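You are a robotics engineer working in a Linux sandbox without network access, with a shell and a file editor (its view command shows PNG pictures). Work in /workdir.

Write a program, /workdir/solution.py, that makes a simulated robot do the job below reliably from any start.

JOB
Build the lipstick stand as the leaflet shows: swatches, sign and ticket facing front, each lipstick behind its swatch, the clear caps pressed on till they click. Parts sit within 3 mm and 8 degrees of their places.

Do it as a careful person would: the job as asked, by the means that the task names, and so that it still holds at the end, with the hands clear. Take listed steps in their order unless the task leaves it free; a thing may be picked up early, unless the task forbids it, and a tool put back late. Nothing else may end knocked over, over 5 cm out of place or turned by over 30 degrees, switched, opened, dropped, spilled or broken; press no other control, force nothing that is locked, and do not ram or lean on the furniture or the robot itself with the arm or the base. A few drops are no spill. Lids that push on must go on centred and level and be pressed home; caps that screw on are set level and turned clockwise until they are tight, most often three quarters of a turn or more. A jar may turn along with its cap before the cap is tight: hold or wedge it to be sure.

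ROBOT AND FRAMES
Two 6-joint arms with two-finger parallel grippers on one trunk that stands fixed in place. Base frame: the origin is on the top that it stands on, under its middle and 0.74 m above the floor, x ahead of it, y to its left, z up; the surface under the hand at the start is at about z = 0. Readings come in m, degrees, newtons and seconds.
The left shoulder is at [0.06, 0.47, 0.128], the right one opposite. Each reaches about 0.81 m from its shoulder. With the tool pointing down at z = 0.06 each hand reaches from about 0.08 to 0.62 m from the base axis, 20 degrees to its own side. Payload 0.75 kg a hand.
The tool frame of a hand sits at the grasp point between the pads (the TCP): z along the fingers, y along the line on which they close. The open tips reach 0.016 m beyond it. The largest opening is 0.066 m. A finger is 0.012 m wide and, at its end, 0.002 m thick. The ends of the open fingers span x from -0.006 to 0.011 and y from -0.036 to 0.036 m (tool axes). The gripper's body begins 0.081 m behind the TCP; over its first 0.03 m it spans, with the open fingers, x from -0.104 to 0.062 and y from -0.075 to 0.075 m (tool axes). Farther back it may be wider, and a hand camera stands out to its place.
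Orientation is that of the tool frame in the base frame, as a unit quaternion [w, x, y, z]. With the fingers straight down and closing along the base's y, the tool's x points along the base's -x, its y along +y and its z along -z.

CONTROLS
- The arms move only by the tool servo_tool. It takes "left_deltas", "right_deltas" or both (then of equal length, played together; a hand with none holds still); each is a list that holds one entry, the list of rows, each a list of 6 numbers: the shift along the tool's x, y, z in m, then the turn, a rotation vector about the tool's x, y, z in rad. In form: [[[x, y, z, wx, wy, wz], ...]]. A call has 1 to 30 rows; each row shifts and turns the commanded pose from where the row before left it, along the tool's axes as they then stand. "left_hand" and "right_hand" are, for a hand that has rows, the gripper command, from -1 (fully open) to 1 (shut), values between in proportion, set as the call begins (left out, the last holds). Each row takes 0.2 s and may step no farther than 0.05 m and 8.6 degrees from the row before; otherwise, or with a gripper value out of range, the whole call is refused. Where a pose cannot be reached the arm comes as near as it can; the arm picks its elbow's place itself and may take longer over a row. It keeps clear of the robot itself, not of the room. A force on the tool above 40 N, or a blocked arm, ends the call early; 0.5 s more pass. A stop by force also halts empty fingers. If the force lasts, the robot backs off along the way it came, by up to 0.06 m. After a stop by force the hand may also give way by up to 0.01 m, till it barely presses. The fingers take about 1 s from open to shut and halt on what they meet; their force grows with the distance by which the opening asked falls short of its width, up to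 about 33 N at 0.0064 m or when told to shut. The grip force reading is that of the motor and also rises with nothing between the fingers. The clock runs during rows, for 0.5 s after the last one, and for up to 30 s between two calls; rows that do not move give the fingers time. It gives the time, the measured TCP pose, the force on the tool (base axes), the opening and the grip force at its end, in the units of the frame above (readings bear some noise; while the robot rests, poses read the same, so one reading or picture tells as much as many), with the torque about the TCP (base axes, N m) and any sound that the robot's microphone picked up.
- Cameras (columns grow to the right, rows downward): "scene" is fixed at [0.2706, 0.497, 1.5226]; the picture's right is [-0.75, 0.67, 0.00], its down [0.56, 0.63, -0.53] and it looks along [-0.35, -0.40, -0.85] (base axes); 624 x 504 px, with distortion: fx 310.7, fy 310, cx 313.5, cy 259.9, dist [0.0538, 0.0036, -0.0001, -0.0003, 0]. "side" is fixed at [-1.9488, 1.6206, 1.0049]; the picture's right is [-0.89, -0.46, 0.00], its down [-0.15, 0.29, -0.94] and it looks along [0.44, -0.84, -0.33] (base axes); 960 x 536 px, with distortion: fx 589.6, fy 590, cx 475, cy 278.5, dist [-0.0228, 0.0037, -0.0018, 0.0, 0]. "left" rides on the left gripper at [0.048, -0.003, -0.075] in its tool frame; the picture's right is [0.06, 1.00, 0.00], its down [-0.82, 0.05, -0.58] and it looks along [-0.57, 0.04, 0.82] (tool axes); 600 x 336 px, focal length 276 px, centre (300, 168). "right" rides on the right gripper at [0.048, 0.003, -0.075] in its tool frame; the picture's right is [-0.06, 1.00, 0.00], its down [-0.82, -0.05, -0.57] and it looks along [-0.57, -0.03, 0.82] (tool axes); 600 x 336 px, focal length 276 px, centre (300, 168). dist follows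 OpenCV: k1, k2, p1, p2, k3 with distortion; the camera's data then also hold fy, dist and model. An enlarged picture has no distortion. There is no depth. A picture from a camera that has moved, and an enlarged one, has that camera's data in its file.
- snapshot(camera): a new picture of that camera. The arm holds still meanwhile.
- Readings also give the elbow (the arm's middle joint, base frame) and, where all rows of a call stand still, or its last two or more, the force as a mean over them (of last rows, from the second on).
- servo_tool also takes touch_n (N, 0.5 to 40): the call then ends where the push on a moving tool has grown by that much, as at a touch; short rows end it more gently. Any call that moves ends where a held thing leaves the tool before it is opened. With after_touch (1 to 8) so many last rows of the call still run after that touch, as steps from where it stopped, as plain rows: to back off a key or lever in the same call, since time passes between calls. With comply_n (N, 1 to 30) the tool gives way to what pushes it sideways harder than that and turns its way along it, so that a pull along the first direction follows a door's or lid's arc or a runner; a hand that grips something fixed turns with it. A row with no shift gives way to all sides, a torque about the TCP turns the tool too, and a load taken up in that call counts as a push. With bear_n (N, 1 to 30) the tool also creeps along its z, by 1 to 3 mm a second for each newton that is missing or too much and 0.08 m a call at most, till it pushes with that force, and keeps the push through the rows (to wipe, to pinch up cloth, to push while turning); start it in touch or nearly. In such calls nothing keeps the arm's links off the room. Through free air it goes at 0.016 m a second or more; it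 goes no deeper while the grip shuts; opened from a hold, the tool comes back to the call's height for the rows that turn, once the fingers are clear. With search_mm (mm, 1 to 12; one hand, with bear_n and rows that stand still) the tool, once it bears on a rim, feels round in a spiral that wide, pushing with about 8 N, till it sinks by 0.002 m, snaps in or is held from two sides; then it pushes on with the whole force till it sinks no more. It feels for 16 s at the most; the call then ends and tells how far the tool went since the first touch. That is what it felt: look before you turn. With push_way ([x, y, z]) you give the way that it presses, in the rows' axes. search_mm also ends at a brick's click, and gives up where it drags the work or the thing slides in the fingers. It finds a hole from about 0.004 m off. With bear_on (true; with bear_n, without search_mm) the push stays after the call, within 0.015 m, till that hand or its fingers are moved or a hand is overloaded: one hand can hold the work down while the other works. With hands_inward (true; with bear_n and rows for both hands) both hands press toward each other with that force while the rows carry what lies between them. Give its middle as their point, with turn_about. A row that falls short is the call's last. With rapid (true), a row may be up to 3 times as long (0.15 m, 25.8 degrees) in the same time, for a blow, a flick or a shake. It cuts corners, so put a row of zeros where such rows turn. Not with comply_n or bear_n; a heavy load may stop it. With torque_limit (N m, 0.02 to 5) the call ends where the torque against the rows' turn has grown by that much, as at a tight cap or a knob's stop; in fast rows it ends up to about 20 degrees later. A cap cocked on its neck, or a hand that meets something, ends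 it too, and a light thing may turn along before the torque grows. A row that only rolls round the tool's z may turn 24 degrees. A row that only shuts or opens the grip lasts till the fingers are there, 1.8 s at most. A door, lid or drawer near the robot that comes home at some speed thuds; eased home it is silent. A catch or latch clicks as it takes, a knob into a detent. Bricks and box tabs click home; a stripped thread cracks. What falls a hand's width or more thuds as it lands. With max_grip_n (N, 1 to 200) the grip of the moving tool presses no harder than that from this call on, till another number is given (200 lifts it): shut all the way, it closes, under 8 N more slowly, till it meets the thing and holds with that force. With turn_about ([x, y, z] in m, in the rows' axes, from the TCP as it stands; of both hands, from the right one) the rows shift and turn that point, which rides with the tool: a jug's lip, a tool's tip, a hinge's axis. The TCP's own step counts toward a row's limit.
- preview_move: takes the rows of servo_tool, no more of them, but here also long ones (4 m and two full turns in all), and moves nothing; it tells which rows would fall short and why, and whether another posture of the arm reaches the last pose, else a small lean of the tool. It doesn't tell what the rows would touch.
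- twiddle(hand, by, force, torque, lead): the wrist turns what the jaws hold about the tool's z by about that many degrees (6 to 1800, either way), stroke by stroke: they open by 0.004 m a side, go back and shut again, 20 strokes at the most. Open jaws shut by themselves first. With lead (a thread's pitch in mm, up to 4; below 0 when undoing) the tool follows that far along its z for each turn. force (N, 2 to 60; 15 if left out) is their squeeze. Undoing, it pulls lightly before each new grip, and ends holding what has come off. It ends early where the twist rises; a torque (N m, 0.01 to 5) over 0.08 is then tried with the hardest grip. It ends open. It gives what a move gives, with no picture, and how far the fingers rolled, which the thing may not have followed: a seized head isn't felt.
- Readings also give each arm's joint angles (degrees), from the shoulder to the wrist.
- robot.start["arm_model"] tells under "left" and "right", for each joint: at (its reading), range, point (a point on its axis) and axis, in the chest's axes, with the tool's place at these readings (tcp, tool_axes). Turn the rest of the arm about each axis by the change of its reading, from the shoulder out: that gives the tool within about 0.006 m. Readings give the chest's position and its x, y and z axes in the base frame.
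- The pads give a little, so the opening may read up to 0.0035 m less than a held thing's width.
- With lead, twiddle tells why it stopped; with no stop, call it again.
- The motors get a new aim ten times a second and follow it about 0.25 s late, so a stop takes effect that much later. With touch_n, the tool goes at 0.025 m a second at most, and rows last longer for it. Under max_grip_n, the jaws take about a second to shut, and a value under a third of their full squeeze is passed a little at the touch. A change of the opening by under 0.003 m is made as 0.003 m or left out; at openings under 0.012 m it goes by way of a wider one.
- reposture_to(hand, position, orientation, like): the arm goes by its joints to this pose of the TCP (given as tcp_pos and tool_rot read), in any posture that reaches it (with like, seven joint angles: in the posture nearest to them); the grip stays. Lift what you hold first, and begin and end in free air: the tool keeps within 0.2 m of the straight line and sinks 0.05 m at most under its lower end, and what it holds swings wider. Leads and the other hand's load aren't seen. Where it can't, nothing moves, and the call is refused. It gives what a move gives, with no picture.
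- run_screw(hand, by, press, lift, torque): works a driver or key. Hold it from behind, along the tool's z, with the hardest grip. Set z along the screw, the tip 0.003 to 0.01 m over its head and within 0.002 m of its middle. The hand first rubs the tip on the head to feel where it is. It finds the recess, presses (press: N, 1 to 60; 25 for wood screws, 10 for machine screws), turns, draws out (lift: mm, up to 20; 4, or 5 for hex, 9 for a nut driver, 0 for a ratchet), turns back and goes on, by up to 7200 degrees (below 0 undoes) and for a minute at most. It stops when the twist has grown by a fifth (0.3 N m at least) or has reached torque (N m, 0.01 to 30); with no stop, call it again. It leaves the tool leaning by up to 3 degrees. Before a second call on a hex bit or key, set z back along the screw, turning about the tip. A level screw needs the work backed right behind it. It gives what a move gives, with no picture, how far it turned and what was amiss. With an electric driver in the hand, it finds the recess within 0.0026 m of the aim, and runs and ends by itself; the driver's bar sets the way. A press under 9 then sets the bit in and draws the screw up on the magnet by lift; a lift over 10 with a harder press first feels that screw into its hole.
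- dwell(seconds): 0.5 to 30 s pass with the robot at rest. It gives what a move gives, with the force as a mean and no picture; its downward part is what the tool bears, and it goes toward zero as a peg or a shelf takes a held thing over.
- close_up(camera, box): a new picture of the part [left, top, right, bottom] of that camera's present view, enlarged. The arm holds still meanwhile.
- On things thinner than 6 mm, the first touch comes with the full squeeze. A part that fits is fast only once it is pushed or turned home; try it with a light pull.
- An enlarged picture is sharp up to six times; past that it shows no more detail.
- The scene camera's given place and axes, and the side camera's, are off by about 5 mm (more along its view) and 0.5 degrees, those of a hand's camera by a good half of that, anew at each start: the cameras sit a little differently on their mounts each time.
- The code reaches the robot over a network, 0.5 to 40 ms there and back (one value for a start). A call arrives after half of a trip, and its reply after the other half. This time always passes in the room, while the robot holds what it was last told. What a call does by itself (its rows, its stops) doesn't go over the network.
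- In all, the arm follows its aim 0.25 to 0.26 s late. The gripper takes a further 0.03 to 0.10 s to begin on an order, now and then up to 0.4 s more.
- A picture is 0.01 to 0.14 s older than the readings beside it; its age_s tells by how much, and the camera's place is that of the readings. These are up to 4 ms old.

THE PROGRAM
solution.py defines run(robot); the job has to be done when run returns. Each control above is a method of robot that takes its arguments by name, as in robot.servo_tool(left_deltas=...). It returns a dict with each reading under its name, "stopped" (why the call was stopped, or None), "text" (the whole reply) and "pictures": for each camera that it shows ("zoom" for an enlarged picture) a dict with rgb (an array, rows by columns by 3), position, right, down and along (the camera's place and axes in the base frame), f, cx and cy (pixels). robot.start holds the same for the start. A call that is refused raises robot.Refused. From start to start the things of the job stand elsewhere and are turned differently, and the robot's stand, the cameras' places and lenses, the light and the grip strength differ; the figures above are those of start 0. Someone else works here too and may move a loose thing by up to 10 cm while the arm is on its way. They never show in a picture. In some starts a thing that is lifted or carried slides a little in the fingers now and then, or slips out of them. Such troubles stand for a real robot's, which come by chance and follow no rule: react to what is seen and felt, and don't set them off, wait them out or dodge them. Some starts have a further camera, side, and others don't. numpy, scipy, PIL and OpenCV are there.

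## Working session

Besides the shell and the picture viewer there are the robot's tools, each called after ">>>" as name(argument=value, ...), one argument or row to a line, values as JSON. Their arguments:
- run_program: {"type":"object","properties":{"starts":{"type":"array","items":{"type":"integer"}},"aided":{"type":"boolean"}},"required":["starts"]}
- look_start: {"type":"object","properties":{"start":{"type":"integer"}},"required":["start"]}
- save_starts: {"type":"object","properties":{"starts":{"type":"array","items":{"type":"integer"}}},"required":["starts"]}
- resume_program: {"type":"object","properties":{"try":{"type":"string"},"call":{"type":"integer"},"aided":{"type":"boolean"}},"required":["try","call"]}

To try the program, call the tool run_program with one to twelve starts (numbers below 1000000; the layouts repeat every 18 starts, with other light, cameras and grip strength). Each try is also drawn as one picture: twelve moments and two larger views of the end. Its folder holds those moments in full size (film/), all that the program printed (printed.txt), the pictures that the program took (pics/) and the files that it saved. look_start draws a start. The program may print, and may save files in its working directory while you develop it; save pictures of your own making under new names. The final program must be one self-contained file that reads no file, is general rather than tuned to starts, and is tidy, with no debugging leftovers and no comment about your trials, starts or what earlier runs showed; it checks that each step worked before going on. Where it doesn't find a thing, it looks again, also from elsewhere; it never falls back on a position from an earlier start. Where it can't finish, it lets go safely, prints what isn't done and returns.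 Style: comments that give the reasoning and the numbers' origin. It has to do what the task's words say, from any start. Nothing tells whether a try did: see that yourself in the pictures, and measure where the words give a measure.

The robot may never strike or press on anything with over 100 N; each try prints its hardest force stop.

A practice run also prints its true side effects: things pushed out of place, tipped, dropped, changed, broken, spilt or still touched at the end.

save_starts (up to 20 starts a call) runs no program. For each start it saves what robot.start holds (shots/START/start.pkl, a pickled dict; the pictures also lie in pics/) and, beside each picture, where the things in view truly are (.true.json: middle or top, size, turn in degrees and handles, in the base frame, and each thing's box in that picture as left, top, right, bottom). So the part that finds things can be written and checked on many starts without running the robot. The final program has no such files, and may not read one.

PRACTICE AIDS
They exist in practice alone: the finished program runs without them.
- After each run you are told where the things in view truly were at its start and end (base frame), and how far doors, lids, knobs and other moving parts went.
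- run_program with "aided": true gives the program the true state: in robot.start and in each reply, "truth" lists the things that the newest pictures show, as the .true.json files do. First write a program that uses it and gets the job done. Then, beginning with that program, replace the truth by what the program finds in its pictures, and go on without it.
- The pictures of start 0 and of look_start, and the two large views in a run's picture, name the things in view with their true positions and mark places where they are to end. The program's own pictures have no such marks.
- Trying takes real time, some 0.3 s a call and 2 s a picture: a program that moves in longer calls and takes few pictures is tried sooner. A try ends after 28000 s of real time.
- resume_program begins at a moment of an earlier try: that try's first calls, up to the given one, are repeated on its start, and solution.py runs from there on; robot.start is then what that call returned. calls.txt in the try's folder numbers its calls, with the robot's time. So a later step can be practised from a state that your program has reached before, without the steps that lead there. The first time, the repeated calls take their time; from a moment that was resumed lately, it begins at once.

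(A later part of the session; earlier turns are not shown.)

```bash
cd /workdir && cat src/c_filter.py
```

```text
# ----------------------------------------------------------------------------------------------
# The filter: what is known of the arms' errors and the parts' poses
# ----------------------------------------------------------------------------------------------
def spread(shift_mm, turn_degrees):
    """Standard deviations of a pose, as six numbers."""
    return np.r_[np.ones(3) * shift_mm * MM, np.radians(np.ones(3) * turn_degrees)]


class Filter:
    """One covariance over blocks of unknowns; each block keeps its own estimate and takes steps."""

    def __init__(self):
        self.P = np.zeros((0, 0))
        self.blocks = []

    def add(self, block, sigma):
        n, k = len(self.P), len(sigma)
        block.index = slice(n, n + k)
        self.P = np.pad(self.P, (0, k))
        self.blocks.append(block)
        self.forget(block.index, sigma)

    def forget(self, index, sigma):
        self.P[index, :] = self.P[:, index] = 0
        self.P[index, index] = np.diag(np.square(sigma))

    def columns(self, index, values):
        W = np.zeros((6, len(self.P)))
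        W[:, index] = values
        return W

    def step(self, dx):
        for block in self.blocks:
            block.step(dx[block.index])

    def whiten(self, W):
        """For a motion W dx: L and K with motion = L z and dx = K z, z being standard normal."""
        values, vectors = np.linalg.eigh(W @ self.P @ W.T)
        root = np.sqrt(np.maximum(values, 1e-14))
        return vectors * root, self.P @ W.T @ vectors / root

    def narrow(self, K, information):
        self.P -= K @ (np.eye(6) - inv(np.eye(6) + information)) @ K.T
        self.P = (self.P + self.P.T) / 2

    def between(self, a, b):
        """The covariance of one frame's pose against another's, as a twist."""
        W = a.motion() - b.motion()
        return W @ self.P @ W.T

    def save(self):
        return self.P.copy(), [(block, dict(vars(block))) for block in self.blocks]

    def restore(self, saved):
        self.P, self.blocks = saved[0].copy(), [block for block, _ in saved[1]]
        for block, state in saved[1]:
            vars(block).update(state)


def doubt(covariance, points):
    """The largest level standard deviation among points, for a twist's covariance or a stack of them."""
    J = point_motion(np.eye(6), points)[:, :2]
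    return np.sqrt(np.einsum("pai,...ij,paj->...p", J, covariance, J).max(-1))


class Frame:
    """A pose that rides on a parent: a part on the table, on the stand or in a hand, or a camera."""

    def __init__(self, filter_, local, sigma, parent=None):
        self.filter, self.local, self.parent = filter_, local, parent
        filter_.add(self, sigma)

    def step(self, dx):
        if dx.any():
            self.local = self.local @ nudge(dx)

    def pose(self):
        return self.local if self.parent is None else self.parent.pose() @ self.local

    def motion(self):
        """How the frame moves with each unknown of the filter."""
        W = self.filter.columns(self.index, twists(self.pose()))
        return W if self.parent is None else W + self.parent.motion()

    def put(self, local, sigma, parent=None):
        """Starts the estimate afresh."""
        self.local, self.parent = local, parent
        self.filter.forget(self.index, sigma)

    def loosen(self, sigma, about=None):
        """Allows for a small unseen move, along the frame's own axes or those of another pose."""
        A = np.diag(sigma) if about is None else np.linalg.solve(twists(self.pose()), twists(about)) * sigma
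        self.filter.P[self.index, self.index] += A @ A.T

    def hand_to(self, parent, relabel=np.eye(4)):
        """Lets the frame ride on another parent, keeping what is known of its place. A part that
        looks alike when turned may have its axes relabelled by such a turn."""
        world, W = self.pose() @ relabel, self.motion()
        if parent is not None:
            W = W - parent.motion()
        F = np.eye(len(self.filter.P))
        F[self.index] = np.linalg.solve(twists(world), W)
        self.filter.P = F @ self.filter.P @ F.T
        self.local, self.parent = (world if parent is None else inv(parent.pose()) @ world), parent


class Part(Frame):
    """A part of the stand. Below the height sunk it is hidden in the rack that it comes in."""

    def __init__(self, filter_, name, shape, local, sigma, sunk=-1.0):
        super().__init__(filter_, local, sigma)
        self.name, self.shape, self.sunk = name, shape, sunk


def tool_reading(reply, hand):
    return pose(reply[hand + "_tcp_pos"], Rotation.from_quat(np.roll(reply[hand + "_tool_rot"], -1)).as_matrix())


def camera_reading(data):
    return rigid(data["position"], [data["right"], data["down"], data["along"]])


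class Tool:
    """The true pose of a hand. It differs from the reading as if each joint's zero were off by
    degrees and the shoulder by millimetres; what is left, the slop, changes as the joints turn."""
    ZERO, SLOP = np.array([1.5, 1.5, 1.5, 3.0, 2.0, 5.0]), np.full(6, 0.06)

    def __init__(self, filter_, hand, start):
        self.filter, self.hand, self.errors = filter_, hand, np.zeros(12)
        self.q, self.width = inverse(SHOULDER[hand], tool_reading(start, hand)), start[hand + "_width"]
        filter_.add(self, np.r_[self.ZERO, self.SLOP])
        self.stand = Frame(filter_, SHOULDER[hand], spread(5, 0.5))
        self.lens = start["pictures"][hand]
        self.mount = inv(tool_reading(start, hand)) @ camera_reading(start["pictures"][hand])
        self.camera = Frame(filter_, self.mount, spread((2.5, 2.5, 4.5), 0.4), self)

    def step(self, dx):
        self.errors = self.errors + dx

    def true_joints(self, q=None):
        return (self.q if q is None else q) + self.errors[:6] + self.errors[6:]

    def pose(self, q=None):
        return forward(self.stand.local, self.true_joints(q))

    def motion(self, q=None):
        J = joint_twists(self.stand.local, self.true_joints(q))
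        return self.filter.columns(self.index, np.hstack([J, J])) + self.stand.motion()

    def joints_for(self, M):
        """What the motors read when the tool truly has that pose."""
        return inverse(self.stand.local, M) - self.true_joints(0)

    def note(self, reading):
        q = inverse(SHOULDER[self.hand], reading)
        keep = np.exp(-np.abs(q - self.q) / 10)
        P, slop = self.filter.P, slice(self.index.stop - 6, self.index.stop)
        P[slop] *= keep[:, None]
        P[:, slop] *= keep
        P[slop, slop] += np.diag(self.SLOP ** 2 * (1 - keep ** 2))
        self.q, self.errors = q, self.errors * np.r_[np.ones(6), keep]


# ----------------------------------------------------------------------------------------------
# Fitting edges to a picture
# ----------------------------------------------------------------------------------------------
def in_sight(eyes, points, edges, part, solids):
    """Which edge samples of a part no solid hides. Solids are triples of owner, shape and pose."""
    free = points[..., 2] > part.sunk
    for owner, shape, M in solids:
        if not shape.clear:
            back = inv(M)
            hidden = shape.hides(place(back, eyes), place(back, points), -0.3 * MM if owner is part else MM)
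            free &= ~hidden | ((edges[:, KIND] == HOLE) & (owner is part))
    return free


class Picture:
    """A picture of a hand camera. Its pose follows what the filter learns later about the arm."""

    def __init__(self, data, tool, fixed_solids=()):
        self.rgb = data["rgb"].astype(np.float32)
        self.f, self.centre = data["f"], np.array([data["cx"], data["cy"]])
        self.size = np.array(self.rgb.shape[1::-1])
        self.tool, self.q, self.width, self.fixed_solids = tool, tool.q, tool.width, list(fixed_solids)
        self.mask_fingers()

    def mask_fingers(self):
        self.fingers = np.zeros(self.rgb.shape[:2], np.uint8)
        for piece in finger_pieces(self.width):
            hull = cv2.convexHull(self.project(piece, self.tool.camera.local).astype(np.int32))
            cv2.fillConvexPoly(self.fingers, hull, 1)
        self.fingers = cv2.dilate(self.fingers, np.ones((2 * int(self.f / 110) + 3,) * 2, np.uint8))

    def pose(self):
        return self.tool.pose(self.q) @ self.tool.camera.local

    def motion(self):
        return self.tool.motion(self.q) + self.tool.filter.columns(self.tool.camera.index, twists(self.pose()))

    def project(self, points, camera=None):
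        Y = place(inv(self.pose() if camera is None else camera), points)
        return self.f * Y[..., :2] / np.maximum(Y[..., 2:], 0.01) + self.centre

    def lookup(self, image, pixels, outside=0):
        """The image's values at a table of pixel places."""
        p = np.clip(pixels - 0.5, -9, 9999).astype(np.float32)
        return cv2.remap(image, p[..., 0], p[..., 1], cv2.INTER_LINEAR, borderValue=(outside,) * 3)

    def shows(self, pixels):
        """Which of a table of pixel places are inside the picture and clear of the fingers."""
        return self.lookup(self.fingers, pixels, 1) == 0

    def edge_strength(self, pixels, normals, kinds, reach):
        """Across each edge sample: offsets, the contrast there, and how much it counts as that edge."""
        offsets = np.arange(-reach - 1, reach + 1.1, 0.5)
        line = pixels[:, None] + offsets[:, None] * normals[:, None]
        along = (normals[:, ::-1] * [1, -1])[:, None]
        colour = np.mean([self.lookup(self.rgb, line + k * along) for k in (-2, -1, 0, 1, 2)], 0)
        change = colour[:, 4:] - colour[:, :-4]
        grey = change.mean(-1)
        contrast = np.sqrt(grey ** 2 + 2 * ((change - grey[..., None]) ** 2).mean(-1))
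        contrast = np.where((kinds == DARK)[:, None], grey, np.where((kinds == HOLE)[:, None], -grey, contrast))
        # Noise and shading grow with the brightness, so contrast counts relative to it.
        relative = np.maximum(contrast, 0) / (0.05 * np.minimum(colour[:, 4:], colour[:, :-4]).mean(-1) + 2)
        peak = np.zeros_like(contrast, bool)
        peak[:, 1:-1] = (contrast[:, 1:-1] >= contrast[:, :-2]) & (contrast[:, 1:-1] > contrast[:, 2:])
        inside = ((line > 3) & (line < self.size - 3)).all(-1)[:, 2:-2]
        return offsets[2:-2], contrast, peak * inside * relative ** 2 / (relative ** 2 + 2), line[:, 2:-2]


class EdgeFit:
    """Fits the edges of a part, or of the camera's own fingers, to one picture, within what the
    filter holds possible."""

    def __init__(self, picture, frame, solids=()):
        self.picture, self.frame, self.filter = picture, frame, frame.filter
        self.own_fingers = frame is picture.tool
        M, eye = frame.pose(), picture.pose()[:3, 3]
        if self.own_fingers:
            self.samples = finger_shape(picture.width).edges
        else:
            edges = frame.shape.edges.copy()
            edges[:, POINT], facing, crease = frame.shape.seen_from(place(inv(M), eye), edges)
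            edges[crease, KIND] = CREASE
            points = place(M, edges[:, POINT])
            facing &= picture.shows(picture.project(points)[None])[0]
            if facing.any():
                facing &= in_sight(eye, points, edges, frame, [*solids, *picture.fixed_solids])
            self.samples = edges[facing]
        self.outline = self.samples[:, KIND] != CREASE
        self.seen, self.support, self.z = self.outline.sum() >= 12, 0.0, np.zeros(6)

    def linearise(self):
        """Pixels and outward normals of the samples, and their shift in pixels per unit of z."""
        picture, s, M = self.picture, self.samples, self.frame.pose()
        C = picture.pose()
        X = place(M, s[:, POINT])
        pixels = picture.project(X, C)
        tangent = unit(picture.project(X + 1e-4 * s[:, TANGENT] @ M[:3, :3].T, C) - pixels)
        normals = tangent[:, ::-1] * [1, -1]
        Y = place(inv(C), X)
        self.scale = picture.f / Y[:, 2]
        grad = (self.scale[:, None] * np.c_[normals, -(normals * Y[:, :2]).sum(1) / Y[:, 2]]) @ C[:3, :3].T
        out = (s[:, FACE2] + s[:, FACE1] * (s[:, KIND, None] != HOLE)) @ M[:3, :3].T
        sign = np.where((grad * out).sum(1) < 0, -1.0, 1.0)[:, None]
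        return pixels, normals * sign, np.hstack([grad, np.cross(X, grad)]) * sign @ self.L

    def profiles(self, reach):
        pixels, normals, J = self.linearise()
        offsets, contrast, merit, line = self.picture.edge_strength(pixels, normals, self.samples[:, KIND], reach)
        if not self.own_fingers:
            merit = merit * self.picture.shows(line)
        return J, offsets, contrast, merit.astype(np.float32)

    def move_to(self, z):
        self.filter.step(self.K @ (z - self.z))
        self.z = z

    def search(self):
        """Finds the pose at which most outline samples meet an edge, by ever closer random draws."""
        wander = norm(self.linearise()[2], axis=1).max()
        reach = int(np.clip(3.5 * wander, 3, 80))
        J, offsets, _, merit = self.profiles(reach)
        keep = np.flatnonzero(self.outline)
        keep = keep[::len(keep) // 150 + 1]
        J, merit, rng = J[keep], merit[keep], np.random.default_rng(0)
        draws, blur = self.z + 1.2 * rng.standard_normal((1500, 6)), max(0.45 * min(wander, 20), 0.7)
        while True:
            bell = np.exp(-0.5 * (np.arange(-int(6 * blur), int(6 * blur) + 1) / (2 * blur)) ** 2)
            padded = np.pad(merit, ((0, 0), (len(bell) // 2,) * 2))
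            near = functools.reduce(np.maximum, (b * padded[:, k:k + len(offsets)] for k, b in enumerate(bell)))
            near[:, [0, -1]] = 0
            at = np.clip(np.rint(2 * ((draws - self.z) @ J.T + reach)).astype(int), 0, len(offsets) - 1)
            score = near[np.arange(len(J)), at].mean(1) - 0.002 * (draws ** 2).sum(1)
            best = draws[np.argsort(-score)[:40]]
            if blur <= 0.7:
                return self.move_to(best[0])
            blur = max(0.75 * blur, 0.7)
            jitter = np.linalg.cholesky(inv(2 * np.eye(6) + J.T @ J / len(J) / blur ** 2 * 3))
            draws = np.vstack([best, np.repeat(best, 25, 0) + rng.standard_normal((1000, 6)) @ jitter.T])

    def refine(self, reach):
        """Least squares on the nearest edges; returns the information that they give on z."""
        J, offsets, contrast, merit = self.profiles(reach + 1)
        k = np.clip((merit * np.exp(-0.5 * (offsets / reach * 1.5) ** 2)).argmax(1), 1, len(offsets) - 2)
        i = np.arange(len(k))
        a, b, c = contrast[i, k - 1], contrast[i, k], contrast[i, k + 1]
        found = offsets[k] + 0.25 * np.clip((a - c) / np.minimum(a - 2 * b + c, -1e-6), -2, 2)
        merit, numbers = merit[i, k], self.samples[:, NUMBER].astype(int)
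        # The samples of one edge share an error (bevels, blur) of about 0.15 mm and 0.2 px.
        shared = (0.2 + 0.15 * MM * self.scale) * np.where(self.outline, 1, 2)
        variance = 0.3 ** 2 + np.bincount(numbers)[numbers] * shared ** 2
        width, z = shared + 0.15 * reach, self.z
        for _ in range(8):
            miss = found - J @ (z - self.z)
            weight = merit * (merit > 0.15) / variance / (1 + (miss / (1.5 * width)) ** 2) ** 2
            information = J.T @ (J * weight[:, None])
            z = z + np.linalg.solve(information + np.eye(6), J.T @ (weight * miss) - z)
        self.move_to(z)
        self.agrees = (np.abs(miss) < 2 * width) & (merit > 0.2)
        self.support = self.agrees[self.outline].mean()
        return information

    def run(self, least=0.5):
        """True, with the filter updated, if that share of the outline lies on edges."""
        if not self.seen:
            return False
        saved = self.filter.save()
        self.L, self.K = self.filter.whiten(self.frame.motion() - self.picture.motion())
        self.search()
        for reach in (4, 2, 2):
            information = self.refine(int(reach * max(1, self.scale.mean() * 0.3 * MM)))
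        if self.support < least or norm(self.z) > 6:
            self.filter.restore(saved)
            return False
        self.filter.narrow(self.K, information)
        return True
```

```bash
cd /workdir && cat src/d_motion.py src/e_cell.py src/f_find.py
```

```text
# ----------------------------------------------------------------------------------------------
# Moving the arms
# ----------------------------------------------------------------------------------------------
class Stuck(Exception):
    """A step can't be done in the way that was tried."""


FULLY_OPEN = 0.066
# On its way a hand keeps this far from everything, since it trails its aim by up to a centimetre,
# and this high over the table, where somebody may have moved a lipstick (68 mm).
MARGIN, HEADROOM = 18 * MM, 80 * MM
LEVER = np.radians([0.5, 0.5, 0.4, 0.15, 0.22, 0.12])  # about how far a degree of each joint moves the hand
FOREARM_SHAPE = Shape().cylinder(36, -35, 300)
UPPER_ARM_SHAPE = Shape().cylinder(42, 0, 325).box((0, 90), (-35, 35), (270, 330))
PARK = {"left": pose((0.30, 0.45, 0.27), DOWN), "right": pose((0.33, -0.45, 0.29), DOWN)}


class Arm(Tool):
    """Takes a tool to true poses. A joint stops short of its aim by a sag under the arm's weight and
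    by a play that friction leaves toward the side it came from; both are learnt as it moves."""
    # Measured in free air, in degrees: sag and added play for each kg m, and the play without load.
    SAG, DRAG = np.array([0, 1.15, 0.9, 5.0, 7.0, 0]), np.array([0, 0.95, 0.85, 0, 0, 0])
    PLAY = np.array([0.17, 0.03, 0.05, 0.13, 0.22, 0.16])
    # Every move also misses its aim at random, by about 0.4 mm and 0.08 degrees; per joint that is:
    JITTER = np.array([0.07, 0.12, 0.2, 0.12, 0.17, 0.14])
    GIVE = np.array([1.0, 0.22, 0.25, 1.0, 1.4, 3.0])  # degrees for each N m; 1.4 N a mm at the hand
    JOINT_SETS = np.array(list(itertools.product((False, True), repeat=6))[1:])

    def __init__(self, cell, hand):
        super().__init__(cell.filter, hand, cell.robot.start)
        self.cell, self.held = cell, None
        self.lag = np.tile([0.0, 1.0, 1.0], (6, 1))  # for each joint an offset, and shares of sag and play
        self.lag_doubt = np.tile(np.diag([0.1, 0.2, 0.2]) ** 2, (6, 1, 1))
        self.lose_track()

    @property
    def other(self):
        return next(arm for arm in self.cell.arms if arm is not self)

    # -- clearance -----------------------------------------------------------------------------
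    def solids(self):
        Rs, points, _ = links(self.stand.local, self.true_joints())
        return [(self, hand_shape(self.width), self.pose()), (self, FOREARM_SHAPE, pose(points[2], Rs[2])),
                (self, UPPER_ARM_SHAPE, pose(points[1], Rs[1]))]

    def clearance(self, Q, width=None, load=None, ignore=()):
        """For a stack of postures: the gap to everything else, and the height over the table.
        The load is given by points in the tool frame; left out, it is the held part."""
        if load is None:
            load = place(self.held.local, self.held.shape.skin) if self.held else np.zeros((0, 3))
        Rs, joints, tcp = links(self.stand.local, self.true_joints(Q))
        fine = np.vstack([finger_points(self.width if width is None else width), load])
        forearm = [joints[2] + Rs[2][..., 2] * along for along in np.linspace(0, FOREARM, 9)]
        upper_arm = [joints[1] + Rs[1][..., 2] * along for along in (0.22, 0.26, UPPER_ARM)]
        points = np.concatenate([place(pose(tcp, Rs[5]), np.vstack([fine, HAND_BALLS[:, :3]])),
                                 np.stack(forearm + upper_arm, 1)], 1)
        radii = np.r_[np.zeros(len(fine)), HAND_BALLS[:, 3] + 4 * MM, [0.038] * 9, [0.027] * 3]
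        gaps = np.full(points.shape[:2], 0.05)
        for _, shape, M in self.cell.solids(self, self.held or self, *ignore):
            local, (low, high) = place(inv(M), points), shape.bounds
            near = np.maximum(low - local, local - high).max(-1) < gaps + radii
            gaps[near] = np.minimum(gaps[near], shape.distance(local[near]) - (near * radii)[near])
        return gaps.min(1), (points[..., 2] - radii).min(1)

    def route(self, goal):
        """The shortest free chain of straight joint moves over a few sampled postures, or None.
        The margins shrink toward the two ends to what these have themselves."""
        ends = np.array([self.q, goal])
        tools, (end_gaps, end_heights) = self.pose(ends), self.clearance(ends)
        least_room = min(joint_room(ends).min(), 0) - 1

        def free(Q):
            M = self.pose(Q)[:, None]
            away = (norm((M - tools)[..., :3, 3] * [1, 1, 0.3], axis=-1)
                    + 0.05 * norm((M - tools)[..., :3, :3], axis=(-1, -2)))
            gaps, heights = self.clearance(Q)
            return ((gaps >= np.minimum(MARGIN, (end_gaps - 2 * MM + 0.3 * away).min(1)))
                    & (heights >= np.minimum(HEADROOM, (end_heights - 2 * MM + 0.6 * away).min(1)))
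                    & (joint_room(Q) > least_room))

        steps = np.array([0.02, 0.04, 0.07, 0.11, 0.16, 0.22])
        backed = [M @ pose(-np.outer(steps[:4], UP)) for M in tools]
        lifted = self.joints_for(np.vstack([*backed, *(raised(M, steps) for M in tools)]))
        drawn = (np.linspace(*lifted[[-8, -2]], 120)
                 + self.cell.rng.standard_normal((120, 6)) * [20, 14, 18, 20, 20, 30])
        nodes = np.vstack([ends, lifted[free(lifted)], drawn[free(drawn)][:40]])
        costs = norm((nodes[:, None] - nodes) * LEVER, axis=-1) + 0.03
        tested = set()
        while len(tested) < 250:
            before = dijkstra(costs, indices=0, return_predecessors=True)[1]
            if before[1] < 0:
                break
            chain = [1]
            while chain[0]:
                chain.insert(0, before[chain[0]])
            for a, b in zip(chain, chain[1:]):
                if (a, b) not in tested:
                    tested.add((a, b))
                    if not free(np.linspace(nodes[a], nodes[b], int(costs[a, b] / 0.01))).all():
                        costs[a, b] = costs[b, a] = 0
                        break
            else:
                return nodes[chain]
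        return None

    # -- commands ------------------------------------------------------------------------------
    def lag_terms(self, q, side):
        moments = weight_moments(q)
        return np.c_[np.ones(6), self.SAG * moments, side * (self.PLAY + self.DRAG * np.abs(moments))]

    def aim_for(self, q, side=0):
        """The aim that brings each joint to q, moving to that side; with no side, that keeps it there."""
        return q + (self.lag_terms(q, side) * self.lag).sum(1)

    def lose_track(self):
        """Rows count from the robot's own aim, which isn't told at the start or after a stop."""
        self.command, self.tracked = forward(SHOULDER[self.hand], self.q), False
        self.lag_doubt[:, 0, 0] += self.JITTER ** 2 * 9

    def regain_track(self):
        """Sets the aim outright, a little over where the hand is."""
        self.command = raised(forward(SHOULDER[self.hand], self.aim_for(self.q)), 5 * MM)
        quaternion = np.roll(Rotation.from_matrix(self.command[:3, :3]).as_quat(), 1)
        self.cell.call("reposture_to", hand=self.hand, position=self.command[:3, 3].tolist(),
                       orientation=quaternion.tolist(), like=self.cell.reply[self.hand + "_joint angles"])
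        self.tracked = True

    def play_aims(self, aims, **options):
        """Sends the joints' aims as rows, none over 48 mm or 8.3 degrees (the limits are 50 and 8.6)."""
        rows = []
        for aim in aims:
            target = forward(SHOULDER[self.hand], aim)
            step = step_of(inv(self.command) @ target)
            count = int(max(norm(step[:3]) / 0.048, np.degrees(norm(step[3:])) / 8.3)) + 1
            for left in range(count, 0, -1):
                row = step_of(inv(self.command) @ target) / left
                rows.append(row.tolist())
                self.command = self.command @ nudge(row)
        for k in range(0, len(rows), 30):
            reply = self.cell.call("servo_tool", **{self.hand + "_deltas": [rows[k:k + 30]]}, **options)
            if reply["stopped"]:
                self.lose_track()
                raise Stuck(f"the {self.hand} arm was stopped: {reply['stopped']}")

    def follow(self, postures, free=True, primed=False):
        """Goes through postures, aiming each joint beyond them by its lag. Primed, it first takes up
        the play, so that all joints start together. Only free air teaches anything about the lag."""
        start, q, side, aims = self.q, self.q, np.zeros(6), []
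        for posture in postures:
            moving = np.abs(posture - q) > 0.2 * self.JITTER
            side, q = np.where(moving, np.sign(posture - q), side), np.where(moving, posture, q)
            if primed and not aims:
                aims.append(self.aim_for(start, 0.8 * side))
            aims.append(self.aim_for(q, side))
        self.play_aims(aims)
        self.lag_doubt[:, 0, 0] += (self.JITTER * (0.15 + 2 * norm((q - start) * LEVER))) ** 2
        if free:
            self.learn_lag(side, np.abs(self.q - start) > 0.3 * self.JITTER)

    def learn_lag(self, side, moved):
        h = self.lag_terms(self.q, side)
        Ph = np.einsum("jab,jb->ja", self.lag_doubt, h)
        surprise = inverse(SHOULDER[self.hand], self.command) - self.aim_for(self.q, side)
        variance = np.maximum((Ph * h).sum(1) + self.JITTER ** 2, (surprise / 3) ** 2)
        gain = Ph * (moved * (side != 0) / variance)[:, None]
        self.lag = self.lag + gain * surprise[:, None]
        self.lag_doubt = self.lag_doubt - gain[:, :, None] * Ph[:, None]

    def travel(self, goal):
        """Goes to a posture round all that is known, the other arm making way if it has to."""
        if not self.tracked and min(self.clearance(self.q[None])) > 0.03:
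            self.regain_track()
        chain = self.route(goal)
        if chain is None and not self.other.held:
            self.other.park()
            chain = self.route(goal)
        if chain is None:
            raise Stuck(f"the {self.hand} arm finds no free way")
        self.follow_chain(chain)

    def travel_to_any(self, goals):
        """Goes to the first of those postures that has a free way; False if none of the first few has."""
        chain = next((chain for chain in map(self.route, goals[:6]) if chain is not None), None)
        if chain is not None:
            self.follow_chain(chain)
        return chain is not None

    def follow_chain(self, chain):
        postures = []
        for a, b in zip(chain, chain[1:]):  # each leg eases in and out, so that no corner is cut
            count = int(norm((b - a) * LEVER) / 0.03) + 2
            postures += [a + (b - a) * (1 - np.cos(np.pi * k / count)) / 2 for k in range(1, count + 1)]
        self.follow(postures)

    def park(self):
        goal = self.joints_for(PARK[self.hand])
        if np.abs(goal - self.q).max() > 5:
            self.travel(goal)

    def claim(self, tools):
        """Sends the other arm away if it is in the way of those poses."""
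        Q = self.joints_for(np.array(tools))
        if self.clearance(Q, ignore=[None, *self.cell.parts])[0].min() < MARGIN:
            self.other.park()

    def slide(self, M, free=True, pace=10 * MM):
        """Goes to a true pose in a straight line, at that pace for each row."""
        start = self.pose()
        step = step_of(inv(start) @ M)
        count = int(max(norm(step[:3]), 0.15 * norm(step[3:])) / pace) + 1
        self.follow([self.joints_for(start @ nudge(step * k / count)) for k in range(1, count + 1)], free, True)

    def swung(self, q, point, height):
        """That posture with a point of the tool brought to a height by the shoulder alone. Friction
        holds the other joints meanwhile, so this is the one move that has next to no jitter sideways."""
        at = place(self.pose(q), [point])
        rate = point_motion(joint_twists(self.stand.local, self.true_joints(q)), at)[0, 2, 1]
        return q + np.eye(6)[1] * (height - at[0, 2]) / rate

    def settle(self, goal, points, tolerance, tries=12):
        """Corrects till points of the tool would pass within the tolerance of where the goal has them,
        on a swing of the shoulder. Each time only those joints move that gain more than they jitter."""
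        M, J = self.pose(goal), joint_twists(self.stand.local, self.true_joints(goal))
        V = point_motion(J, place(M, points))
        sideways = V[:, :2] - V[:, :2, 1, None] * (V[:, 2] / V[:, 2, 1, None])[:, None]
        A = np.vstack([sideways.reshape(-1, 6) / tolerance, V[:, 2] / (1.2 * MM), J[3:] / np.radians(1)])
        chosen = A * self.JOINT_SETS[:, None]
        jitter = ((chosen @ np.linalg.solve(J, twists(M) * spread(0.4, 0.08))) ** 2).sum((1, 2))
        for k in range(tries):
            miss = A @ (goal - self.q)
            if np.abs(miss).max() < 1 + 0.06 * k:
                break
            steps = np.linalg.pinv(chosen) @ miss
            self.follow([self.q + steps[np.argmin(((miss - steps @ A.T) ** 2).sum(1) + 0.2 * jitter)]])

    def press(self, goal, point, newtons):
        """Stays in a posture while a point of the tool pushes straight down with about that force."""
        J = joint_twists(self.stand.local, self.true_joints(goal))
        torques = -newtons * np.degrees(point_motion(J, place(self.pose(goal), [point]))[0, 2])
        self.play_aims([self.aim_for(goal, np.tanh(torques / 0.2)) + self.GIVE * torques] * 2)

    def grip(self, width, **options):
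        """Opens to that width, or shuts; the command runs from 1 (shut) to -1 (fully open)."""
        command = 1 - 2 * min(width, FULLY_OPEN) / FULLY_OPEN
        self.cell.call("servo_tool", **{self.hand + "_deltas": [[[0.0] * 6]], self.hand + "_hand": command},
                       **options)

    def viewpoints(self, centres, distances, elevations, count=1500):
        """Random free postures that have one of the centres in the picture's half without fingers."""
        draw = functools.partial(self.cell.rng.uniform, size=count)
        level = np.array([[0.0, 0, 1], [1, 0, 0], [0, 1, 0]])  # looking along x; the picture is upside down
        R = turn(2, draw(0, 360)) @ turn(1, draw(*elevations)) @ level @ turn(2, draw(-25, 25))
        eyes = self.cell.rng.choice(np.atleast_2d(centres), count) - R[..., 2] * draw(*distances)[:, None]
        tools = pose(eyes, R @ turn(0, draw(-20, -8))) @ inv(self.camera.local)
        Q = self.joints_for(tools)
        Q = Q[joint_room(Q) > 4][:300]
        gaps, heights = self.clearance(Q)
        return Q[(gaps > MARGIN + 4 * MM) & (heights > HEADROOM)]

# ----------------------------------------------------------------------------------------------
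# The work cell: both arms, the parts and what stands around them
# ----------------------------------------------------------------------------------------------
def fixtures():
    """What never moves, roomily: the walls ahead and to the right, the two arms' feet, the mast
    that leans back between them, and the shop's things to the left of the work."""
    foot = Shape().cylinder(110, 0, 30).cylinder(75, 0, 180)
    return [(None, Shape().box((690, 900), (-900, 900), (0, 900)), pose()),
            (None, Shape().box((-900, 900), (-900, -575), (0, 900)), pose()),
            (None, Shape().box((170, 700), (440, 900), (0, 70)).box((440, 700), (460, 900), (0, 280)), pose()),
            (None, Shape().cylinder(62, 0, 125), pose()),
            (None, Shape().cylinder(40, 0, 700), pose((0, 0, 0.08), turn(1, -12))),
            *((None, foot, pose((*SHOULDER[hand][:2, 3], 0))) for hand in HANDS)]


LEAFLET = Shape().box((0, 60), (-480, 50), (0, 335))  # from its foot up; it leans back by over 30 degrees
UNEXPLORED = Shape().box((0, 600), (-560, 440), (0, 150))  # the racked panels stand 128 high


class Cell:
    def __init__(self, robot):
        self.robot, self.rng = robot, np.random.default_rng(0)
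        self.reply = {key: value for key, value in robot.start.items() if key != "pictures"}
        self.filter, self.parts, self.fixtures = Filter(), [], fixtures()
        self.leaflet_foot, self.explored = 0.44, False
        self.arms = [Arm(self, hand) for hand in HANDS]

    def call(self, control, **arguments):
        reply = getattr(self.robot, control)(**arguments)
        if "left_tcp_pos" in reply:
            self.reply = {key: value for key, value in reply.items() if key != "pictures"}
            for arm in self.arms:
                arm.note(tool_reading(reply, arm.hand))
                arm.width = reply[arm.hand + "_width"]
        return reply

    def part_solids(self):
        return [(part, part.shape, part.pose()) for part in self.parts]

    def solids(self, *without):
        """All that an arm has to keep off, but for what those owners have."""
        solids = self.fixtures + [(None, LEAFLET, pose((self.leaflet_foot, 0, 0), turn(1, 30)))]
        if not self.explored:
            solids = solids + [(None, UNEXPLORED, pose())]
        solids += self.part_solids() + [s for arm in self.arms if arm not in without for s in arm.solids()]
        return [s for s in solids if s[0] not in without]

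    def picture(self, arm, points=None, wander=0.0):
        """A picture of that hand's camera. Given points, it is enlarged to them, but only so far
        that what may lie off by the wander stays within the reach of an EdgeFit."""
        wide, box = Picture(arm.lens, arm), None
        if points is not None:
            pixels = np.clip(wide.project(points), 0, wide.size)
            blur = wide.f * wander / norm(points - wide.pose()[:3, 3], axis=1).min()
            share = max(((np.ptp(pixels, axis=0) + 16 + 6 * blur) / wide.size).max(), blur / 14, 1 / 4)
            if share < 0.85:
                half = share * wide.size / 2
                middle = np.clip((pixels.min(0) + pixels.max(0)) / 2, half, wide.size - half)
                box = np.rint(np.r_[middle - half, middle + half]).astype(int).tolist()
        reply = self.call("close_up", camera=arm.hand, box=box) if box else self.call("snapshot", camera=arm.hand)
        data = reply["pictures"]["zoom" if box else arm.hand]
        arm.note(camera_reading(data) @ inv(arm.mount))
        return Picture(data, arm, arm.other.solids())

    def fit(self, picture, frame, least=0.5):
        fit = EdgeFit(picture, frame, self.part_solids())
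        fit.passed = fit.run(least)
        if frame is picture.tool:
            picture.mask_fingers()
        return fit

    def track(self, picture, part, sigma, about=None):
        """Fits a part that has most likely stayed, but may have moved by some times sigma. Since
        a part that slid along its edges still fits in part, the wider guesses are always tried."""
        before, results = self.filter.save(), []
        for scale, handicap in ((0, 0), (1, 0.07), (3, 0.14)):
            self.filter.restore(before)
            part.loosen(scale * sigma, about)
            fit = self.fit(picture, part, 0.5 + handicap)
            results.append((fit.support - handicap if fit.passed else -scale, fit, self.filter.save()))
            if not fit.seen or fit.passed and fit.support > 0.9:
                break
        _, fit, after = max(results, key=lambda result: result[0])
        self.filter.restore(after if fit.passed else before)
        return fit

    def examine(self, arm, parts, points):
        """Fits those parts, in that order, to one picture of the points; returns the fits."""
        wander = max(doubt(self.filter.between(part, arm.camera), points) for part in parts)
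        picture = self.picture(arm, points, wander + MM)
        return [self.track(picture, part, *self.freedom(part)) for part in parts]

    def freedom(self, part):
        """How a part can move unseen: about the fingertips that hold it, or over what it stands on."""
        if part.parent in self.arms:
            return spread((2, 0.5, 2), (1, 4, 1.5)), part.parent.pose() @ pose(PINCH)
        return spread((2, 2, 0), (0, 0, 1.5)) if part.parent is None else spread(1, 1.5), None

    def promise(self, arm, Q, part, focus):
        """The information on a part's pose that each posture's picture of the focus would give."""
        cameras, wide = arm.pose(Q) @ arm.camera.local, Picture(arm.lens, arm)
        M, edges, eyes = part.pose(), part.shape.edges[::2], cameras[:, None, :3, 3]
        points, facing, crease = part.shape.seen_from(place(inv(M), eyes), edges)
        points, centre = place(M, points), focus.mean(0)
        seen = facing & wide.shows(wide.project(points, cameras))
        seen &= norm(points - centre, axis=-1) < norm(focus - centre, axis=1).max() + 15 * MM
        seen &= in_sight(eyes, points, edges, part, self.part_solids() + arm.other.solids())
        across = unit(np.cross(points - eyes, edges[:, TANGENT] @ M[:3, :3].T))
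        J = np.concatenate([across, np.cross(points, across)], -1)
        numbers = edges[:, NUMBER].astype(int)
        error = (0.15 * MM + 0.3 * norm(points - eyes, axis=-1) / (2 * wide.f)) * np.where(crease, 4, 1)
        return np.einsum("nk,nki,nkj->nij", seen / error ** 2 / (np.bincount(numbers)[numbers] + 2), J, J)

    def best_views(self, arm, part, against, points, focus, tried):
        """The postures whose pictures would best tell how a part's points stand against another
        frame. Directions that were tried count less, as their errors would only be repeated."""
        centre = focus.mean(0)
        extent = norm(focus - centre, axis=1).max()
        Q = arm.viewpoints(centre, (0.11 + 0.6 * extent, 0.2 + 1.2 * extent), (12, 70))
        Q = Q[:120]
        if not len(Q):
            return Q
        A = twists(pose(centre))
        loose, arm_alone = (inv(A * spread(*s) ** 2 @ A.T) for s in ((20, 10), (0.7, 0.25)))
        host = self.promise(arm, Q, against, focus) if isinstance(against, Part) else 0
        view = inv(self.promise(arm, Q, part, focus) + loose) + inv(host + arm_alone)
        known = self.filter.between(part, against) + A * spread(0.3, 0.2) ** 2 @ A.T
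        cost = np.log(doubt(inv(inv(known) + inv(view)), points)) + 0.25 * norm((Q - arm.q) * LEVER, axis=1)
        sights = unit((arm.pose(Q) @ arm.camera.local)[:, :3, 3] - centre)
        for eye in tried:
            cost += 0.5 * np.exp(-(norm(sights - unit(eye - centre), axis=1) / 0.5) ** 2)
        return Q[np.argsort(cost)]

# ----------------------------------------------------------------------------------------------
# Finding the parts
# ----------------------------------------------------------------------------------------------
WORK_AREA = np.array([(0.0, -0.54), (0.50, 0.38)])  # the table within reach of the hands


def spots(area, pitch):
    """A grid of points on the table, as rows along x by columns along y by 3."""
    return np.stack(np.meshgrid(*(np.arange(*ends, pitch) for ends in area.T), 0, indexing="ij"), -1)[:, :, 0]


class Finder(Cell):
    def coverage(self, arm, Q, points):
        """How well each posture's picture would show each point, from 0 to 1."""
        cameras, wide = arm.pose(Q) @ arm.camera.local, Picture(arm.lens, arm)
        eyes = cameras[:, None, :3, 3]
        seen = wide.shows(wide.project(points, cameras)) & wide.shows(wide.project(points + 45 * MM * UP, cameras))
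        for _, shape, M in self.part_solids() + arm.other.solids() + self.fixtures:
            seen &= ~shape.hides(place(inv(M), eyes), place(inv(M), points + 25 * MM * UP), 0)
        return seen * np.clip((0.52 - norm(points - eyes, axis=-1)) / 0.17, 0, 1)  # full up to 0.35 m away

    def sweep(self, arm, area, times, before=(), most=6):
        """Takes pictures, each from another side, till most of an area has been seen that many times."""
        points = spots(area, 0.03).reshape(-1, 3)
        taken = list(before)
        for _ in range(most):
            Q = arm.viewpoints(points, (0.24, 0.34), (40, 80))
            need = np.maximum(times - sum(self.coverage(p.tool, p.q[None], points)[0] for p in taken), 0)
            if not len(Q) or np.mean(need) < 0.12 * times:
                return
            gain = np.minimum(self.coverage(arm, Q, points), 1) @ (need * np.ones(len(points))) ** 1.5
            eyes = (arm.pose(Q) @ arm.camera.local)[:, :3, 3]
            for picture in taken:
                gain *= 1 - 0.7 * np.exp(-(norm(eyes - picture.pose()[:3, 3], axis=1) / 0.12) ** 2)
            if not arm.travel_to_any(Q[np.argsort(-gain / (1 + 0.4 * norm((Q - arm.q) * LEVER, axis=1)))]):
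                return
            taken.append(self.picture(arm))
            yield taken[-1]
```

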